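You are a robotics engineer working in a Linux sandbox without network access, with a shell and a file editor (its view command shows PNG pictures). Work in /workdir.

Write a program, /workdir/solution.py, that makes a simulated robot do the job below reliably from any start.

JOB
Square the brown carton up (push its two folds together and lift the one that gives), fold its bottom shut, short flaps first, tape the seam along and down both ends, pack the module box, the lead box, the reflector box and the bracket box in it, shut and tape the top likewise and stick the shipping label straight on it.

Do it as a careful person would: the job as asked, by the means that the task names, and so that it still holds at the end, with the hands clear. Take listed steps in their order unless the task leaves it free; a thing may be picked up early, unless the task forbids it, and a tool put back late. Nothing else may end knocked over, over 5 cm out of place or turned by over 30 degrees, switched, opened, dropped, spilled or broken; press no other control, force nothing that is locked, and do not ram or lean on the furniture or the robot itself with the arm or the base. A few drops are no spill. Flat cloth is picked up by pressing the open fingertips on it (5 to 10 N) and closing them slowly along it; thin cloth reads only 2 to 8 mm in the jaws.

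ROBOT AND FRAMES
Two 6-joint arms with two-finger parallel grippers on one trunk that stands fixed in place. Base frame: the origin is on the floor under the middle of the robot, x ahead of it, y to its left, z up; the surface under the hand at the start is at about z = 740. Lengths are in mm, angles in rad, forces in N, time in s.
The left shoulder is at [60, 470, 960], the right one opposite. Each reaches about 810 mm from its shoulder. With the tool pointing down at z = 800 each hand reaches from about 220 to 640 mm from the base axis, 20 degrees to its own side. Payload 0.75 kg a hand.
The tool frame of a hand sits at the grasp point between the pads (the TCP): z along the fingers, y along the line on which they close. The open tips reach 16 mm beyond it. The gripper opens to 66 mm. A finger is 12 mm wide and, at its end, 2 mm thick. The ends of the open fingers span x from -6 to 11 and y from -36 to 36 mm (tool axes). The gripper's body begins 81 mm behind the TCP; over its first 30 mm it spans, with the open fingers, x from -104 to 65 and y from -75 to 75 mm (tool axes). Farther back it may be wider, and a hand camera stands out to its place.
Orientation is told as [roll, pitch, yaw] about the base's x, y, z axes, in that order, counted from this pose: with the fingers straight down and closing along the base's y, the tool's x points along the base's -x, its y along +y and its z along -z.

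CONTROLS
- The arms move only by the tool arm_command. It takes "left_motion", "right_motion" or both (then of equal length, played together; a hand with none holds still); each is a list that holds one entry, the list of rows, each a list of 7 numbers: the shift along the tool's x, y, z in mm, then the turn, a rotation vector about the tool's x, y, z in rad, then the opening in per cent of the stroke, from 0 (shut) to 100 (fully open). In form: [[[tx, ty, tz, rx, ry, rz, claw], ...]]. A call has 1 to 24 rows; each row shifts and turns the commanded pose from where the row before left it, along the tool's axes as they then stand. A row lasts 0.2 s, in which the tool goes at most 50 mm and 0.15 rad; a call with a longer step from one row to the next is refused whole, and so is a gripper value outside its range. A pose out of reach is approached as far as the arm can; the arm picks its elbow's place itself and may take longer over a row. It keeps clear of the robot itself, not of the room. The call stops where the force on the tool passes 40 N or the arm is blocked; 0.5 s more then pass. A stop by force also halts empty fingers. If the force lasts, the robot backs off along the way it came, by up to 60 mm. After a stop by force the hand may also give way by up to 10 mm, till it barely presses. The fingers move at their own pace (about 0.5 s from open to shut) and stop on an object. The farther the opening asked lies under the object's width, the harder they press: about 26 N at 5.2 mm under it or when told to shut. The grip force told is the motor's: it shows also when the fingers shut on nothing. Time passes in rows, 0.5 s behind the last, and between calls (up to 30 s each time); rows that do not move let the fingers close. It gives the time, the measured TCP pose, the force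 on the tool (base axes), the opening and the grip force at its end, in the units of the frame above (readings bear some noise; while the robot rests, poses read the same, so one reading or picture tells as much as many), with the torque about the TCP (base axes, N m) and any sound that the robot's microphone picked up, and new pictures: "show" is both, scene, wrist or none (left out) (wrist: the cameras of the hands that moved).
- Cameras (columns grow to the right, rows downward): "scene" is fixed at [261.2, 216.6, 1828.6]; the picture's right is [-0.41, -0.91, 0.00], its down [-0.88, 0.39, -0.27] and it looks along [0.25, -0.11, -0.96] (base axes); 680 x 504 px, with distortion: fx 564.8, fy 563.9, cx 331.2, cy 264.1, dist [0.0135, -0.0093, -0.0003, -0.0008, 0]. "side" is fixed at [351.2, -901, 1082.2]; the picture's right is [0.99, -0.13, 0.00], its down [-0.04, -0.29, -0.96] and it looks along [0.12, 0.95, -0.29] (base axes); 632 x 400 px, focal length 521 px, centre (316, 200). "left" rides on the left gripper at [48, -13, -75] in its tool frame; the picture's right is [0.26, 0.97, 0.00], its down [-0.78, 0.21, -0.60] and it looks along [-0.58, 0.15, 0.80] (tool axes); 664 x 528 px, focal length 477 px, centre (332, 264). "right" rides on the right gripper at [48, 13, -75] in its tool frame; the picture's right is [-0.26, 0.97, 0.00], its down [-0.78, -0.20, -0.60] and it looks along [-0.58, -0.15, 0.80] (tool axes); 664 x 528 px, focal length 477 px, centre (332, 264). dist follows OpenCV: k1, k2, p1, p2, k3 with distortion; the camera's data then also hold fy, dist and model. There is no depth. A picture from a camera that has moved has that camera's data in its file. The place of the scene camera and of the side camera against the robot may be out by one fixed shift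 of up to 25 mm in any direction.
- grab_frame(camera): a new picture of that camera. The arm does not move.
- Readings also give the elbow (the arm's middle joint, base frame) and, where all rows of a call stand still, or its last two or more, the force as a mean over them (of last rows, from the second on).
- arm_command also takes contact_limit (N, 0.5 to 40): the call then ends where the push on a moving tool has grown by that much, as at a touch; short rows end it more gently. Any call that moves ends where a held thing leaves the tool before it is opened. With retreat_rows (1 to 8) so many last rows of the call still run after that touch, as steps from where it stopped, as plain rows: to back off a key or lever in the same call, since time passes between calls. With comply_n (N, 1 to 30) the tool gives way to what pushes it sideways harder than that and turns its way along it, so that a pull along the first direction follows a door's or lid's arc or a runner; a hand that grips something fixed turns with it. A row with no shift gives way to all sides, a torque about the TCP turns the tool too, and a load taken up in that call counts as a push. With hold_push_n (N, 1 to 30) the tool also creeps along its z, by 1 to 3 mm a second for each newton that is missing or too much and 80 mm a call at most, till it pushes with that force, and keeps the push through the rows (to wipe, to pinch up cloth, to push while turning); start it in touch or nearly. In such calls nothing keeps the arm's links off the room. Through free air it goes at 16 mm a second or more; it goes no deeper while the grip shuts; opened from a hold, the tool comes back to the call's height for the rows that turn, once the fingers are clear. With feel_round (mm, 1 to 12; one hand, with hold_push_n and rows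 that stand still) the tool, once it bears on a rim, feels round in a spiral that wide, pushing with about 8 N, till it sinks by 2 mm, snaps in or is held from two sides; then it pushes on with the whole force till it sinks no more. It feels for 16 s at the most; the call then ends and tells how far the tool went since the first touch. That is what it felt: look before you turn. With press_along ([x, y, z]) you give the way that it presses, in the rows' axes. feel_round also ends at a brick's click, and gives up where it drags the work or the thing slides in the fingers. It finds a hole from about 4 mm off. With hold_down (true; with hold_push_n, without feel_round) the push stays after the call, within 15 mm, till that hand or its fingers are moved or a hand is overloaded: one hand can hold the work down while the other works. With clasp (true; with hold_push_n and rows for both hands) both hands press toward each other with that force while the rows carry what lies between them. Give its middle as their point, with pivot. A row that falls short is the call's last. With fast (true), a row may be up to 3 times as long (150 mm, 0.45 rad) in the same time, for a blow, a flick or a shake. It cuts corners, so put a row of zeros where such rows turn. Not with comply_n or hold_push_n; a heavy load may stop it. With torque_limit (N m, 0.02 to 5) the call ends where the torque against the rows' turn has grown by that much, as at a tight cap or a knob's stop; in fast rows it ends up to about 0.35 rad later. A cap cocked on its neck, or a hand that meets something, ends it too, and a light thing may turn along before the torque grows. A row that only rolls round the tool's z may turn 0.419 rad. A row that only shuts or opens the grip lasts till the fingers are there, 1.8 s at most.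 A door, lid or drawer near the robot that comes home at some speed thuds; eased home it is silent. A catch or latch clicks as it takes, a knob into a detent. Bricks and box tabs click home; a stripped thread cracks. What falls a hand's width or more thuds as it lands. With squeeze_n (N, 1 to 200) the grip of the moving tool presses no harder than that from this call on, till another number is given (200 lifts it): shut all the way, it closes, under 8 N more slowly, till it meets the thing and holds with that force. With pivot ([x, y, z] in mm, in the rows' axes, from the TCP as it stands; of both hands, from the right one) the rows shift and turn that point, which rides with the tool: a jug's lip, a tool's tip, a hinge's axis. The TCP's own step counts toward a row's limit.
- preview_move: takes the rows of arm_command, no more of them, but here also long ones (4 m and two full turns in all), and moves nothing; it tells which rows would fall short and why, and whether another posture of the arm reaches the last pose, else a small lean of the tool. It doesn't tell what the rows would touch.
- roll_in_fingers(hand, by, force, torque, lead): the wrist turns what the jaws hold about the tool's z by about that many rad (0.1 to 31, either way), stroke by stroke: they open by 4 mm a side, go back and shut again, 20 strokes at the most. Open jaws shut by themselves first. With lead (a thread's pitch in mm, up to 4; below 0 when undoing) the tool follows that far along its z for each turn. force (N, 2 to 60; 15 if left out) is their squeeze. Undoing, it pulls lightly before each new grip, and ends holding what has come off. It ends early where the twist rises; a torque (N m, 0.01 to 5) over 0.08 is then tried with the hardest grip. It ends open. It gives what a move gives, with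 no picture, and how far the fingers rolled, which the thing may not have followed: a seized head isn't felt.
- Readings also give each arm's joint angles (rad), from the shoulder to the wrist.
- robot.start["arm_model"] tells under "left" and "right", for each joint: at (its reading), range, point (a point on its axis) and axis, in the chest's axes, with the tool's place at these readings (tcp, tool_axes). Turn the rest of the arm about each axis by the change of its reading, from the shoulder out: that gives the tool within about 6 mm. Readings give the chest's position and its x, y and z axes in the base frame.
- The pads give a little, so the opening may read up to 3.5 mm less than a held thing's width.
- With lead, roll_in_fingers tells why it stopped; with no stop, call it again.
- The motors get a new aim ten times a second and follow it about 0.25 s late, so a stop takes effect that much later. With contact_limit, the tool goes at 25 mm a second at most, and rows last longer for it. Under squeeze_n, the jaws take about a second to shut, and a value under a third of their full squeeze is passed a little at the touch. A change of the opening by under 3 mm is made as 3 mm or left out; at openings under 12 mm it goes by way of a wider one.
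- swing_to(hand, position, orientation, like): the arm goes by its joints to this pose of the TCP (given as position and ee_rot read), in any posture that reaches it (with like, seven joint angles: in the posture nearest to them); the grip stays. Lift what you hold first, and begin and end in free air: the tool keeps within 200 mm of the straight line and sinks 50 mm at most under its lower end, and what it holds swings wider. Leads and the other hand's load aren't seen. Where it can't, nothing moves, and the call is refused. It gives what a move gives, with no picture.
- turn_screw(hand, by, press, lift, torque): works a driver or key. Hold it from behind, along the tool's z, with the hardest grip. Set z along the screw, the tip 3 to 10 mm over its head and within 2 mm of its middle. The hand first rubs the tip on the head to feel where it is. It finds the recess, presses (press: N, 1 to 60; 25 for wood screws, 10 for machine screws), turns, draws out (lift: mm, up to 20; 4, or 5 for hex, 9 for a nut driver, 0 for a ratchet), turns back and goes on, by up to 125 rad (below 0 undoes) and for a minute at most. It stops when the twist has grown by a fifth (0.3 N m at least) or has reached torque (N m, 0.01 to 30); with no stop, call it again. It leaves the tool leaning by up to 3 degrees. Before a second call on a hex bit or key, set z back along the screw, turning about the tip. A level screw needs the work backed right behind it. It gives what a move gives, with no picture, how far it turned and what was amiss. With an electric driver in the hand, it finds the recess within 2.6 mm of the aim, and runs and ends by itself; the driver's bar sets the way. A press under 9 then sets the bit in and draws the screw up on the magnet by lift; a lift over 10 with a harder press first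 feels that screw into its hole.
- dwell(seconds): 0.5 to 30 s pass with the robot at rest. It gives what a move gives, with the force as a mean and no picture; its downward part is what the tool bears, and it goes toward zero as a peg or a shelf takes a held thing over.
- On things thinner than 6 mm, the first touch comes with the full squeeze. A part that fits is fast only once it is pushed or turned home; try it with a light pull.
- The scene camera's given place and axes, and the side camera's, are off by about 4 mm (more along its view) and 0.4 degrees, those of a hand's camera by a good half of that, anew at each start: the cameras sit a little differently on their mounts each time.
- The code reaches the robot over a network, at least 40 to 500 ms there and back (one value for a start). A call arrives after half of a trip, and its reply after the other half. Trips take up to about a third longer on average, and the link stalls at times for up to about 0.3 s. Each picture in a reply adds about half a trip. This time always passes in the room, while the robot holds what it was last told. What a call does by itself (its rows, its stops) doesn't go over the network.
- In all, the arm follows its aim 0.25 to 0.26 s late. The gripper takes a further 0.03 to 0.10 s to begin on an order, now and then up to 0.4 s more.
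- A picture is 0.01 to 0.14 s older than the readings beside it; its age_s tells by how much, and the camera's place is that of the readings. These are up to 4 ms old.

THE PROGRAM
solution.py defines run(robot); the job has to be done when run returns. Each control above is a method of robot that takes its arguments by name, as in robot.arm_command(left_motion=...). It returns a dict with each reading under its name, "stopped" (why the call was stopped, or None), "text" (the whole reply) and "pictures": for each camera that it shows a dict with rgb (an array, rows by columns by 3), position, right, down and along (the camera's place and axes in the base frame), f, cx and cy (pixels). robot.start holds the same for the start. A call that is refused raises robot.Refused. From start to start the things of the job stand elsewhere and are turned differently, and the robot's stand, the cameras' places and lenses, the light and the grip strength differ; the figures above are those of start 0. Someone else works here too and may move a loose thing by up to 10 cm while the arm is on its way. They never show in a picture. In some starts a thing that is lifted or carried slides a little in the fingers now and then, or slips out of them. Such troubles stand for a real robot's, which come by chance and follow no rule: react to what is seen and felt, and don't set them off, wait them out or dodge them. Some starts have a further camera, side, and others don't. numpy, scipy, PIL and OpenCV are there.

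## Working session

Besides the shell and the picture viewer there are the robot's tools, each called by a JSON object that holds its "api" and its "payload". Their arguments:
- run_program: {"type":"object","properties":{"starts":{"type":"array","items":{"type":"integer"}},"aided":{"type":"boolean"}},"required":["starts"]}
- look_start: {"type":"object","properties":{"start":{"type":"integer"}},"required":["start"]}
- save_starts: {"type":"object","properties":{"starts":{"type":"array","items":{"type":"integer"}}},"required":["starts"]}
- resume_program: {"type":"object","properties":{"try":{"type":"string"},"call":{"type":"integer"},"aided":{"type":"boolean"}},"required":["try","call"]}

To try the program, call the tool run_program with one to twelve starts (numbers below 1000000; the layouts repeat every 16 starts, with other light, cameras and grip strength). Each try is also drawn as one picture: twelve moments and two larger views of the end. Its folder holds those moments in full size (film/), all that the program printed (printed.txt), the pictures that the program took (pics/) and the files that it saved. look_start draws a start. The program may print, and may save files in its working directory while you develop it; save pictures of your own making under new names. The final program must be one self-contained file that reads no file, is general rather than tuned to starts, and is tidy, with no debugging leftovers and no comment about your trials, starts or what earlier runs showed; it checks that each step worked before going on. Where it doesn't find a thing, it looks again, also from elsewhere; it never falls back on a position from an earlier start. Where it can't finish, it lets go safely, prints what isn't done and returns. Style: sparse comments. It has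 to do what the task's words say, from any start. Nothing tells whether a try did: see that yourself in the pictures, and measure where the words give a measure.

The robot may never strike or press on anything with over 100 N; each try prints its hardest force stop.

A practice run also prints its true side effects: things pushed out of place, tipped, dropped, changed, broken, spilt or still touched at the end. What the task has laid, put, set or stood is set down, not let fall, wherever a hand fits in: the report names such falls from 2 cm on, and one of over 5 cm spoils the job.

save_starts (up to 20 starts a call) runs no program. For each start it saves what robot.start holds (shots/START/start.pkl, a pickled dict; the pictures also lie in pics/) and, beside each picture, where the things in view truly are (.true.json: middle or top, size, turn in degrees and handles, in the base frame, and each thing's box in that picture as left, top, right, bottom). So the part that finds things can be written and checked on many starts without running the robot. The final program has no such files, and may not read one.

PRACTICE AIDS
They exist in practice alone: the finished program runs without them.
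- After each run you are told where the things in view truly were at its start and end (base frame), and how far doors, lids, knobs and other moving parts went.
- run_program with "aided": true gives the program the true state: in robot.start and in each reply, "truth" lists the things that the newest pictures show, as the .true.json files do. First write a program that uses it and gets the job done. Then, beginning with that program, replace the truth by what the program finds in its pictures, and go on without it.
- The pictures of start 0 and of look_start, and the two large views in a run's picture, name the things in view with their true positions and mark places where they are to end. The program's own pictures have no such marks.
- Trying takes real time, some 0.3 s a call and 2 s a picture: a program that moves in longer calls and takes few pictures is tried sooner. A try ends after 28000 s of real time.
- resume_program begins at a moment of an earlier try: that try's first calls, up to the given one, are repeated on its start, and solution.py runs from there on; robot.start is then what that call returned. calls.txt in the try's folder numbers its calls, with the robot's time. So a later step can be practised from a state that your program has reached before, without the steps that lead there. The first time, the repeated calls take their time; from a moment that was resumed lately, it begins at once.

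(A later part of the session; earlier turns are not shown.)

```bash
    """Takes the carton between the fingertips and turns and shifts it on the table."""
    rig, carton = job.rig, job.carton
    here = carton.place
    turn = wrap(heading(target) - heading(here), np.pi)
    turn -= np.pi * (turn > rad(60))

    def placed(t):
        return carton.but(place=planar(*blend(here, target, t)[:2, 3], heading(here) + t * turn))

    check(sweep_room(job, [placed(t).place for t in np.linspace(0, 1, 12)]) > 0, "there is no room to turn the carton")
    sides = sides_for(rig, placed(0.5), SHORT if abs(np.sin(heading(placed(0.5).place))) > 0.7 else LONG)

    def hand(arm, t, out, grasp):
        first, last, tilt, roll = grasp
        wall = placed(t).wall(sides[arm])
        R = wall[:3, :3] @ stance(first + t * (last - first), tilt, roll)
        return touch(apply(wall, (-CARD_THICK / 2, 0, carton.level - 30)), -wall[:3, 0], R, out)

    keys = [(0, 35)] + [(t, 0) for t in np.linspace(0, 1, 5)] + [(1, 35)]
    grasps = [(a, b, tilt, roll) for a in (-40, -20, 0, 20, 40) for b in (-40, -20, 0, 20, 40)
              for tilt in (58, 42) for roll in (0, 180)]
    plans = choose_pair(job, lambda arm: [((abs(g[0]) + abs(g[1]) + 58 - g[2]) / 90, [hand(arm, *key, g) for key in keys], g)
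                                          for g in grasps], SHUT_HAND, job.solids())
    for arm, (_, posture) in plans.items():
        job.go(arm, posture, 0)
    job.glance()
    job.carton = placed(1)
    steps = [(0, out) for out in (27, 19, 12, 7, 3, 0, -2, -4, -5)]
    steps += [(t, -5) for t in np.linspace(0, 1, 6 + int(abs(turn) * 9 + apart(here, target)[0] / 12))]
    steps += [(1, out) for out in (-5, 0, 5, 15, 25, 35)]
    rig.play({arm: [hand(arm, *step, plans[arm][0]) for step in steps] for arm in rig.arms})


def turn_over(job, target):
    """Clasps the carton by its long walls, lifts it, turns it end over end and sets it down at the target."""
    rig, carton = job.rig, job.carton
    first = carton.place @ pose((0, 0, RIM_X), rot_z(np.pi * (np.cos(heading(carton.place)) < 0)))
    last = target @ pose((0, 0, UPRIGHT - HEIGHT / 2 - 1))
    x = np.clip(first[0, 3], 390, job.board[0, 3] - 150)
    aloft = planar(x, (first[1, 3] + last[1, 3]) / 2, 0, TABLE + 215)

    def way(sense):
        """Poses of the carton's middle, with the hands' tilt from the horizontal as a share."""
        flip = pose(R=rot_y(sense * np.pi))
        rising = through([first, shifted(first, 45 * EZ), aloft], 10, 0.06)
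        sinking = through([aloft, shifted(last, 95 * EZ), shifted(last, 15 * EZ)], 10, 0.06) + line(shifted(last, 15 * EZ), last, 4)
        return ([(first, 1.0)] + list(zip(rising, np.linspace(1, 0, len(rising))))
                + [(aloft @ pose(R=rot_y(sense * a)), 0.0) for a in np.linspace(0, np.pi, 32)[1:]]
                + [(T @ flip, -share) for T, share in zip(sinking, np.minimum(np.linspace(0, 1.6, len(sinking)), 1))])

    def hand(arm, T, share, out, roll):
        R = stance(-90 * arm.side, 90 - (20 if share > 0 else 38) * share, roll)
        return T @ touch(arm.side * (WIDTH / 2 + CARD_THICK) * EY, arm.side * EY, R, out)

    def steps(sense):
        carry = way(sense)
        return ([(*carry[0], out) for out in (30, 22, 14, 8, 3, 0, -2, -4)] + [(*step, -4) for step in carry]
                + [(*carry[-1], out) for out in (-4, -4, 0, 6, 16, 30)])

    plans = {}
    for sense in (1, -1):
        keys = steps(sense)[::5] + steps(sense)[-1:]
        try:
            plans[sense] = {arm: choose(arm, [(0, [hand(arm, *key, roll) for key in keys], roll) for roll in (0, 180)],
                                        OPEN_HAND, job.solids() + [TOP]) for arm in rig.arms}
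        except Failed:
            continue
    check(plans, "the hands cannot turn the carton over")
    sense, plan = next(iter(plans.items()))
    for arm, (_, posture) in plan.items():
        job.go(arm, posture, 56)
    job.glance()
    path = steps(sense)
    job.carton = Carton(target, UPRIGHT, 180 - carton.angle)
    rig.play({arm: [hand(arm, *step, plan[arm][0]) for step in path] for arm in rig.arms},
             loads={arm: [[(T[:3, 1] * arm.side * 6 * (out < -3), TIP)] for T, _, out in path] for arm in rig.arms})
E
```

```text
(no output)
```

```bash
cd /workdir; ls; wc -l src/*; cat build.sh
```

```text
__pycache__
build.sh
old
pics
runs
shots
solution.py
src
start0
tmp
  371 src/a_core.py
  196 src/b_room.py
  196 src/c_vision.py
  177 src/d_calib.py
  100 src/dev.py
  293 src/e_things.py
  293 src/f_square.py
  210 src/g_flaps.py
 1836 total
#!/bin/bash
# usage: build.sh [extra dev file]
cd /workdir; cat src/[a-z]_*.py > solution.py
if [ -n "$1" ]; then cat src/dev.py "$@" >> solution.py; fi
python3 -m py_compile solution.py
```

```bash
cd /workdir; cat src/a_core.py src/b_room.py
```

```text
"""Squares up, tapes, packs, shuts and labels the shipping carton with two soft arms."""
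import cv2
import numpy as np
from scipy.ndimage import gaussian_filter1d, map_coordinates
from scipy.optimize import least_squares
from scipy.spatial.transform import Rotation

TABLE = 740.0
EX, EY, EZ = np.eye(3)
DOWN = np.diag([-1.0, 1.0, -1.0])
rad = np.radians


class Failed(Exception):
    """A step could not be done."""


def check(condition, trouble):
    if not condition:
        raise Failed(trouble)


# ---------------------------------------------------------------- geometry

def vec(*values):
    return np.array(values, float)


def unit(v):
    return np.asarray(v, float) / np.linalg.norm(v)


def wrap(angle, period=2 * np.pi):
    return (angle + period / 2) % period - period / 2


def rot_x(a):
    c, s = np.cos(a), np.sin(a)
    return np.array([[1, 0, 0], [0, c, -s], [0, s, c]])


def rot_y(a):
    c, s = np.cos(a), np.sin(a)
    return np.array([[c, 0, s], [0, 1, 0], [-s, 0, c]])


def rot_z(a):
    c, s = np.cos(a), np.sin(a)
    return np.array([[c, -s, 0], [s, c, 0], [0, 0, 1]])


def from_rotvec(v):
    return cv2.Rodrigues(np.array(v, float))[0]


def to_rotvec(R):
    return Rotation.from_matrix(R).as_rotvec()


def pose(p=(0, 0, 0), R=np.eye(3)):
    T = np.eye(4)
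    T[:3, :3], T[:3, 3] = R, p
    return T


def inv(T):
    return pose(-T[:3, :3].T @ T[:3, 3], T[:3, :3].T)


def apply(T, points):
    return np.asarray(points, float) @ T[:3, :3].T + T[:3, 3]


def shifted(T, d):
    return pose(T[:3, 3] + d, T[:3, :3])


def nudged(T, x):
    """T moved by x[:3] and turned about its own origin by x[3:], both in base axes."""
    return pose(T[:3, 3] + x[:3], from_rotvec(x[3:6]) @ T[:3, :3])


def planar(x, y, yaw, z=TABLE):
    return pose((x, y, z), rot_z(yaw))


def heading(T):
    return np.arctan2(T[1, 0], T[0, 0])


def azimuth_of(direction):
    return np.degrees(np.arctan2(direction[1], direction[0]))


def blend(A, B, t):
    turn = to_rotvec(A[:3, :3].T @ B[:3, :3])
    return pose(A[:3, 3] + t * (B[:3, 3] - A[:3, 3]), A[:3, :3] @ from_rotvec(t * turn))


def apart(A, B):
    return np.linalg.norm(A[:3, 3] - B[:3, 3]), np.linalg.norm(to_rotvec(A[:3, :3].T @ B[:3, :3]))


def tool_axes(along, across):
    """Tool orientation with the fingers along `along`, closing as near along `across` as can be."""
    z = unit(along)
    x = unit(np.cross(across, z))
    return np.column_stack([x, np.cross(z, x), z])


def line(A, B, step=20.0, turn=0.09):
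    """Poses from A (left out) to B."""
    d, a = apart(A, B)
    n = max(1, int(np.ceil(max(d / step, a / turn))))
    return [blend(A, B, (k + 1) / n) for k in range(n)]


def through(poses, step=20.0, turn=0.09):
    return [T for A, B in zip(poses, poses[1:]) for T in line(A, B, step, turn)]


# ---------------------------------------------------------------- arms

UPPER, FORE, HAND, CRANK = 305.9, 300.0, 199.7, 0.1974
LOW = vec(-3.054, -1.815, 0.035, -3.054, -1.832, -3.054)
HIGH = vec(3.054, 1.221, 3.106, 3.054, 2.199, 3.054)
STROKE = 66.0
TIP = vec(3, 0, 16)
# mass (kg) of upper arm, forearm, wrist and hand
MASSES = (0.8, 0.85, 0.15, 0.75)
# joint stiffness in N m per rad
STIFFNESS = vec(155, 210, 300, 80, 120, 30)


def margin(q):
    return min((q - LOW).min(), (HIGH - q).min())


class Arm:
    """Kinematics of one arm, its calibration, and what it was last told."""

    def __init__(self, name, start):
        self.name = name
        self.side = 1 if name == "left" else -1
        model = start["arm_model"][name]
        self.shoulder = vec(*model["point"][1]) + start["chest position"]
        self.calibrate(np.zeros(18))
        self.read(start)
        self.q = np.delete(model["at"], 2)
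        self.aim, self.way, self.trim = self.q.copy(), np.zeros(6), np.zeros(6)
        self.told = self.forward(self.q)
        self.claw = 100.0
        self.load = []
        self.carried = np.zeros((0, 3))
        self.mount = inv(self.told) @ camera_pose(start["pictures"][name])

    def calibrate(self, x):
        """x: joint zeros, shift and turn of the arm's foot, shift and turn of its camera."""
        self.zero = x[:6]
        self.foot = pose(self.shoulder + x[6:9], from_rotvec(x[9:12])) @ pose(-self.shoulder)
        self.lens = pose(x[12:15], from_rotvec(x[15:18]))

    def read(self, reply):
        self.q = np.delete(reply[self.name + "_joint angles"], 2)
        R = Rotation.from_euler("xyz", reply[self.name + "_ee_rot"]).as_matrix() @ DOWN
        for q in self.backward(pose(reply[self.name + "_position"], R)):
            if np.abs(wrap(q - self.q)).max() < 0.05:
                self.q = self.q + wrap(q - self.q)
        self.width = reply[self.name + "_gripper_width"]

    def links(self, q):
        """Joint axes, elbow, wrist and tool orientation of the nominal arm."""
        m = -self.side
        A = rot_z(m * q[0])
        B = A @ rot_y(q[1] + q[2])
        C = B @ rot_z(m * q[3])
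        R = C @ rot_y(q[4]) @ rot_z(m * q[5])
        elbow = self.shoulder + UPPER * (A @ rot_y(q[1] + CRANK))[:, 2]
        axes = np.array([m * EZ, A[:, 1], A[:, 1], m * B[:, 2], C[:, 1], m * R[:, 2]])
        return axes, elbow, elbow + FORE * B[:, 2], R

    def forward(self, q):
        _, _, wrist, R = self.links(q)
        return pose(wrist + HAND * R[:, 2], R)

    def backward(self, T):
        m = -self.side
        d = T[:3, 3] - HAND * T[:3, 2] - self.shoulder
        c = (d @ d - UPPER ** 2 - FORE ** 2) / (2 * UPPER * FORE)
        if abs(c) > 1:
            return []
        bend = np.arccos(c)
        lean = np.arctan2(np.hypot(d[0], d[1]), d[2]) - np.arctan2(FORE * np.sin(bend), UPPER + FORE * c)
        yaw = np.arctan2(d[1], d[0])
        M = (rot_z(yaw) @ rot_y(lean + bend)).T @ T[:3, :3]
        return [vec(m * yaw, lean - CRANK, bend + CRANK, m * np.arctan2(s * M[1, 2], s * M[0, 2]),
                    s * np.arccos(np.clip(M[2, 2], -1, 1)), m * np.arctan2(s * M[2, 1], -s * M[2, 0]))
                for s in (1, -1)]

    def place(self, q=None):
        """True pose of the tool at these joint readings."""
        return self.foot @ self.forward((self.q if q is None else q) + self.zero)

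    def goal(self):
        return self.place(self.aim)

    def miss(self):
        """How far the fingertips rest from their aim."""
        return apply(self.place(), TIP) - apply(self.goal(), TIP)

    def postures(self, T):
        return [q - self.zero for q in self.backward(inv(self.foot) @ T)]

    def solve(self, T, near):
        """The joint readings for a true pose that go on from `near`; None if out of reach."""
        found = [near + wrap(q - near) for q in self.postures(T)]
        return min(found, key=lambda q: np.abs(q - near).sum()) if found else None

    def torque(self, q, force, point, first=5):
        """Joint torques (N m) from a force at a point carried by joint `first`."""
        axes, elbow, wrist, _ = self.links(q)
        centres = np.array([self.shoulder, self.shoulder, elbow, wrist, wrist, wrist])
        t = (axes * np.cross(point - centres, force)).sum(1) / 1000
        t[first + 1:] = 0
        return t

    def lag(self, q, way):
        """How far each joint rests from its command, by gravity and by friction against `way`."""
        _, elbow, wrist, R = self.links(q)
        centres = (0.3 * self.shoulder + 0.7 * elbow, 0.4 * elbow + 0.6 * wrist,
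                   wrist + 40 * R[:, 2], wrist + R @ (-12, 0, 100))
        t = sum(self.torque(q, -9.81 * m * EZ, c, j) for m, c, j in zip(MASSES, centres, (1, 2, 4, 5)))
        sag = vec(0, 0.23 + 0.145 * t[1], 0.25, 0.57 * t[3], 0.47 * t[4], 0)
        return rad(sag - way * vec(0.19, 0.51 + 0.078 * t[1], 0.52, 0.2, 0.25, 0.22))

    def command_for(self, q, load=()):
        """Takes q as the next aim and gives the angles to tell; a load is (force, point in the tool)."""
        self.way = np.clip(self.way + (q - self.aim) / rad(0.07), -1, 1)
        self.aim = q
        T = self.forward(q)
        bend = sum(self.torque(q, f, apply(T, p)) for f, p in (*self.load, *load)) / STIFFNESS
        told = q - self.lag(q, self.way) - bend + self.trim
        return np.clip(told, LOW + vec(0, 0, CRANK + 0.03, 0, 0, 0), HIGH)


def camera_pose(picture):
    return pose(picture["position"], Rotation.from_matrix(
        np.column_stack([picture["right"], picture["down"], picture["along"]])).as_matrix())


class Rig:
    """Moves the arms along true poses and takes calibrated pictures."""

    def __init__(self, robot):
        self.robot = robot
        self.left, self.right = Arm("left", robot.start), Arm("right", robot.start)
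        self.arms = (self.left, self.right)
        self.scene_error = np.zeros(6)
        self.white = {}
        self.heard = ""

    def call(self, name, **arguments):
        reply = getattr(self.robot, name)(**arguments)
        self.heard += " ".join(row for row in reply["text"].splitlines() if row.startswith("heard"))
        if "left_position" in reply:
            for arm in self.arms:
                arm.read(reply)
        return reply

    def other(self, arm):
        return self.right if arm is self.left else self.left

    def swing(self, arm, q):
        """A move through free air to these joint readings; False if the robot refuses it."""
        before = arm.aim, arm.way, arm.trim
        arm.trim = np.zeros(6)
        told = arm.command_for(q)
        T = arm.forward(told)
        try:
            reply = self.call("swing_to", hand=arm.name, position=T[:3, 3].tolist(),
                              orientation=Rotation.from_matrix(T[:3, :3] @ DOWN).as_euler("xyz").tolist(),
                              like=np.insert(told, 2, 0).tolist())
        except self.robot.Refused:
            arm.aim, arm.way, arm.trim = before
            return False
        arm.told = T
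        if reply["stopped"]:
            self.resume(arm)
            raise Failed(reply["stopped"])
        return True

    def resume(self, arm):
        """After a stop, the command lies where the tool has got to."""
        arm.aim, arm.way, arm.trim = arm.q.copy(), np.zeros(6), np.zeros(6)
        arm.told = arm.forward(arm.q)

    def play(self, paths, claws=None, loads=None, **options):
        """Plays true poses, a row each, on one arm or both. claws and loads go by arm and row."""
        n = max(len(path) for path in paths.values())
        told = {}
        for arm, path in paths.items():
            qs = [arm.aim]
            for T in list(path) + [path[-1]] * (n - len(path)):
                q = arm.solve(T, qs[-1])
                if q is None or margin(q) < -0.03:
                    raise Failed(f"the {arm.name} hand cannot reach {T[:3, 3].round()}")
                qs.append(q)
            told[arm] = qs[1:]
        for arm, qs in told.items():
            extra = (loads or {}).get(arm, [()] * n)
            told[arm] = [arm.forward(arm.command_for(q, e)) for q, e in zip(qs, extra)]
        rows = {arm: [] for arm in paths}
        for k in range(n):
            steps = [apart(arm.told, told[arm][k]) for arm in paths]
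            parts = max(1, int(np.ceil(max(max(d / 48, a / 0.145) for d, a in steps))))
            for arm in paths:
                begin = arm.told
                if claws and arm in claws:
                    arm.claw = float(claws[arm][min(k, len(claws[arm]) - 1)])
                for j in range(parts):
                    T = blend(begin, told[arm][k], (j + 1) / parts)
                    D = inv(arm.told) @ T
                    rows[arm].append([*D[:3, 3].tolist(), *to_rotvec(D[:3, :3]).tolist(), arm.claw])
                    arm.told = T
        total = len(next(iter(rows.values())))
        size = int(np.ceil(total / np.ceil(total / 24)))
        for k in range(0, total, size):
            reply = self.call("arm_command", **{arm.name + "_motion": [r[k:k + size]] for arm, r in rows.items()},
                              **options)
            if reply["stopped"]:
                for arm in paths:
                    self.resume(arm)
                raise Failed(reply["stopped"])

    def move(self, arm, *poses, step=25.0, turn=0.1):
        self.play({arm: through([arm.goal(), *poses], step, turn)})

    def wait(self, seconds):
        for _ in range(int(np.ceil(seconds / 30))):
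            self.call("dwell", seconds=min(seconds, 30))

    def grip(self, arm, opening, **options):
        """Opens or shuts the fingers to so many mm and gives the width they come to."""
        arm.claw = float(np.clip(100 * opening / STROKE, 0, 100))
        self.call("arm_command", **{arm.name + "_motion": [[[0, 0, 0, 0, 0, 0, arm.claw]] * 3]}, **options)
        return arm.width

    def settle(self, *arms, within=1.5, rounds=3):
        """Trims the commands till the free arms rest on their aims."""
        for _ in range(rounds):
            off = [arm for arm in arms if apart(arm.place(), arm.goal())[0] > within]
            if not off:
                break
            for arm in off:
                error = arm.aim - arm.q
                arm.trim = arm.trim + np.clip(error, -0.06, 0.06) * np.abs(arm.way)
                arm.way = np.where(np.abs(error) > rad(0.04), np.sign(error), arm.way)
            self.play({arm: [arm.goal()] for arm in off})

    def look(self, arm=None):
        """A picture from an arm's camera or, with no arm, from the scene camera."""
        name = arm.name if arm else "scene"
        picture = self.call("grab_frame", camera=name)["pictures"][name]
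        view = View(picture, self.white.get(name), arm)
        if arm:
            view.q = arm.solve(arm.foot @ view.T @ inv(arm.mount), arm.q)
            view.q = arm.q if view.q is None else view.q + arm.zero
            view.T = arm.place(view.q) @ arm.lens @ arm.mount
        else:
            view.T = nudged(view.T, self.scene_error)
        return view


# ---------------------------------------------------------------- room to move

RING = np.array([(np.cos(a), np.sin(a)) for a in rad(np.arange(7.5, 360, 15))])


class Solid:
    """A box about the origin of T, its upright edges rounded off by `radius`."""

    def __init__(self, T, size, radius=0.0):
        self.T, self.size, self.radius = T, vec(*size), radius

    def distance(self, points):
        d = np.abs(apply(inv(self.T), points)) - self.size / 2
        flat = d[..., :2] + self.radius
        side = np.linalg.norm(np.maximum(flat, 0), axis=-1) + np.minimum(flat.max(-1), 0) - self.radius
        d = np.stack([side, d[..., 2]], -1)
        return np.linalg.norm(np.maximum(d, 0), axis=-1) + np.minimum(d.max(-1), 0)

    def corners(self):
        ring = RING if self.radius else RING[3::6]
        ring = np.sign(ring) * (self.size[:2] / 2 - self.radius) + self.radius * ring
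        return apply(self.T, [(x, y, z * self.size[2] / 2) for z in (-1, 1) for x, y in ring])

    def points(self, spacing=22):
        return apply(self.T, block(*[(-half, half) for half in self.size / 2], spacing))


def block(xs, ys, zs, spacing=22):
    axes = [np.linspace(a, b, 2 + int(abs(b - a) / spacing)) for a, b in (xs, ys, zs)]
    return np.stack(np.meshgrid(*axes), -1).reshape(-1, 3)


BODY = np.vstack([block((-21, 21), (-76, 76), (-98, -75)), block((24, 64), (-24, 24), (-92, -73)),
                  block((-108, -40), (-22, 22), (-136, -99)), block((-38, 30), (-25, 25), (-215, -110), 35)])
PLATE = Solid(pose((-20, 0, 808)), (400, 1300, 50))
TOP = Solid(pose((600, 0, TABLE - 50)), (1000, 3000, 100))


def finger_points(opening, beyond=0.0):
    """Points on both fingers, leaving out the last `beyond` mm."""
    points = []
    for back in np.linspace(beyond, 66, 6):
        t = back / 66
        for x in (-3 - 23 * t, 3, 9 + 18 * t):
            for y in (opening / 2 + 8 * t, opening / 2 + 2.5 + 27 * t):
                points += [(x, y, 16 - back), (x, -y, 16 - back)]
    return np.array(points)


OPEN_HAND, SHUT_HAND = (np.vstack([BODY, finger_points(opening)]) for opening in (STROKE, 0))


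def room(poses, points, solids):
    """The least distance between the solids and these points of a tool at these poses."""
    P = np.vstack([apply(T, points) for T in poses])
    return min((solid.distance(P).min() for solid in solids), default=1e3)


def tip_at(point, R, tip=TIP):
    """The tool pose that has this tip at this point."""
    return pose(vec(*point) - R @ tip, R)


def posture_for(arm, poses, near=None):
    """The posture at the first pose from which the arm passes through them all with most to spare."""
    best = (-1.0, None)
    for first in arm.postures(poses[0]):
        q, spare = first, 1.0
        for T in poses:
            last, q = q, arm.solve(T, q)
            if q is None:
                spare = -1.0
                break
            spare = min(spare, margin(q), 0.6 * (q[2] - 0.33), 0.7 - np.abs(q - last).max(),
                        0.1 + abs(q[4]))
        if near is not None:
            spare -= 0.01 * np.abs(first - near).sum()
        if spare > best[0]:
            best = (spare, first)
    return best


def lean(azimuth, tilt):
    """A direction `tilt` degrees off straight down, toward `azimuth` degrees."""
    a, t = rad(azimuth), rad(tilt)
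    return vec(np.sin(t) * np.cos(a), np.sin(t) * np.sin(a), -np.cos(t))


def stance(azimuth, tilt, roll=0.0):
    """Tool axes for a leaning hand; with no roll its fingers lie side by side, the camera underneath."""
    return tool_axes(lean(azimuth, tilt), vec(-np.sin(rad(azimuth)), np.cos(rad(azimuth)), 0)) @ rot_z(rad(roll))


def touch(point, normal, R, out=0.0):
    """The pose in which shut fingertips meet a face at this point."""
    return tip_at(point + normal * (out + np.abs(normal @ R)[:2] @ (6, 2.25)), R)


def choose(arm, options, points, solids, enough=20.0, moving=()):
    """Of (cost, poses, tag) options, the one that the arm passes best: its tag and first posture."""
    ranked = []
    for cost, poses, tag in options:
        clear = min(room(poses, points, solids), room(poses, OPEN_HAND, [PLATE]),
                    *(room([T], points, there) for T, there in zip(poses, moving)))
        if clear > 4:
            ranked.append((cost + 2 * max(0.0, 1 - clear / enough) ** 2, poses, tag))
    best = None
    for cost, poses, tag in sorted(ranked, key=lambda option: option[0]):
        if best and cost > best[0]:
            break
        spare, q = posture_for(arm, poses[:1] + through(poses, 20, 0.15), arm.aim)
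        cost += 3 * max(0.0, 1 - spare / 0.25) ** 2
        if spare > -0.02 and (best is None or cost < best[0]):
            best = (cost, tag, q)
    check(best, f"the {arm.name} hand finds no way to get there")
    return best[1:]


def hand_solids(T, opening):
    return [Solid(T @ pose((3, 0, 2)), (26, opening + 20, 28)), Solid(T @ pose((0, 0, -42)), (54, opening + 56, 64)),
            Solid(T @ pose((0, 0, -86)), (44, 154, 26)), Solid(T @ pose((44, 0, -83)), (44, 50, 24)),
            Solid(T @ pose((-50, 0, -117)), (122, 48, 42)), Solid(T @ pose((0, 0, -165)), (70, 70, 110), 20)]


def arm_solids(arm):
    _, elbow, wrist, _ = arm.links(arm.aim)
    fore = pose((elbow + wrist) / 2, tool_axes(wrist - elbow, vec(0.3, 1, 0.1)))
    upper = pose((elbow + arm.shoulder) / 2, tool_axes(elbow - arm.shoulder, vec(0.3, 1, 0.1)))
    return [Solid(fore, (70, 70, FORE + 50), 30), Solid(upper, (80, 80, UPPER + 50), 30),
            *hand_solids(arm.goal(), arm.width)]


def clearance(arm, q, points, solids):
    """The least room that the hand, what it carries and the forearm have in this posture."""
    _, elbow, wrist, R = arm.links(q + arm.zero)
    P = np.vstack([points @ R.T + wrist + HAND * R[:, 2], np.linspace(elbow, wrist, 7)])
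    P = apply(arm.foot, P)
    least = np.min([solid.distance(P) for solid in solids], axis=0)
    return min(least[:-7].min(), least[-7:].min() - 38)


def route(arm, goal, points, solids, want=28.0):
    """Postures that lead to `goal` by straight joint moves with room to spare, or None."""
    def tool(q):
        return arm.forward(q)[:3, 3]

    ends = [(tool(q), min(clearance(arm, q, points, solids), want) - 4) for q in (arm.aim, goal)]

    def free(a, b):
        n = 2 + int(np.abs((b - a) * (620, 620, 500, 200, 250, 110)).sum() / 35)
        for t in sorted(np.linspace(0, 1, n), key=lambda t: abs(t - 0.5)):
            q = a + t * (b - a)
            need = min([want] + [least + 0.15 * np.linalg.norm(tool(q) - p) for p, least in ends])
            if clearance(arm, q, points, solids) < need:
                return False
        return True

    def raised(q, up, back):
        T = shifted(arm.place(q) @ pose((0, 0, -back)), up * EZ)
        found = arm.solve(T, q)
        return found if found is not None and margin(found) > 0 and found[2] > 0.35 else None

    if free(arm.aim, goal):
        return [goal]
    lifts = [(60, 0), (0, 70), (120, 30), (60, 110), (200, 60), (280, 110)]
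    outs = [arm.aim] + [q for q in (raised(arm.aim, *lift) for lift in lifts) if q is not None and free(arm.aim, q)]
    ins = [goal] + [q for q in (raised(goal, *lift) for lift in lifts) if q is not None and free(q, goal)]
    pairs = sorted(((i, j) for i in range(len(outs)) for j in range(len(ins))), key=sum)
    for i, j in pairs[1:]:
        if free(outs[i], ins[j]):
            return [outs[i]] * (i > 0) + [ins[j]] * (j > 0) + [goal]
    rng = np.random.default_rng(0)
    for _ in range(250):
        a, b = outs[rng.integers(len(outs))], ins[rng.integers(len(ins))]
        via = a + rng.uniform(0.2, 0.8, 6) * (b - a) + rng.normal(0, 0.3, 6) - vec(0, 0.3, 0, 0, 0, 0)
        if margin(via) > 0.05 and via[2] > 0.4 and free(a, via) and free(via, b):
            return [a, via, b, goal]
    return None


def travel(rig, arm, goal, solids):
    """Takes the arm through free air to a posture."""
    points = np.vstack([BODY, finger_points(max(arm.width, arm.claw * STROKE / 100)), arm.carried])
    solids = [*solids, PLATE, TOP, *arm_solids(rig.other(arm))]
    way = route(arm, goal, points, solids) or route(arm, goal, points, solids, 12.0)
    check(way, f"the {arm.name} arm finds no free way")
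    for q in way:
        first = arm.aim
        n = int(np.ceil(np.abs((q - first) * (1, 1, 1, 0.6, 0.8, 0.3)).max() / 0.7 - 1e-3))
        for k in range(1, n + 1):
            between = first + (q - first) * k / n
            if k < n and abs(between[4]) < 0.15:
                between[4] = np.copysign(0.15, between[4])
            check(rig.swing(arm, between) or k < n, f"the {arm.name} arm cannot swing on")
```

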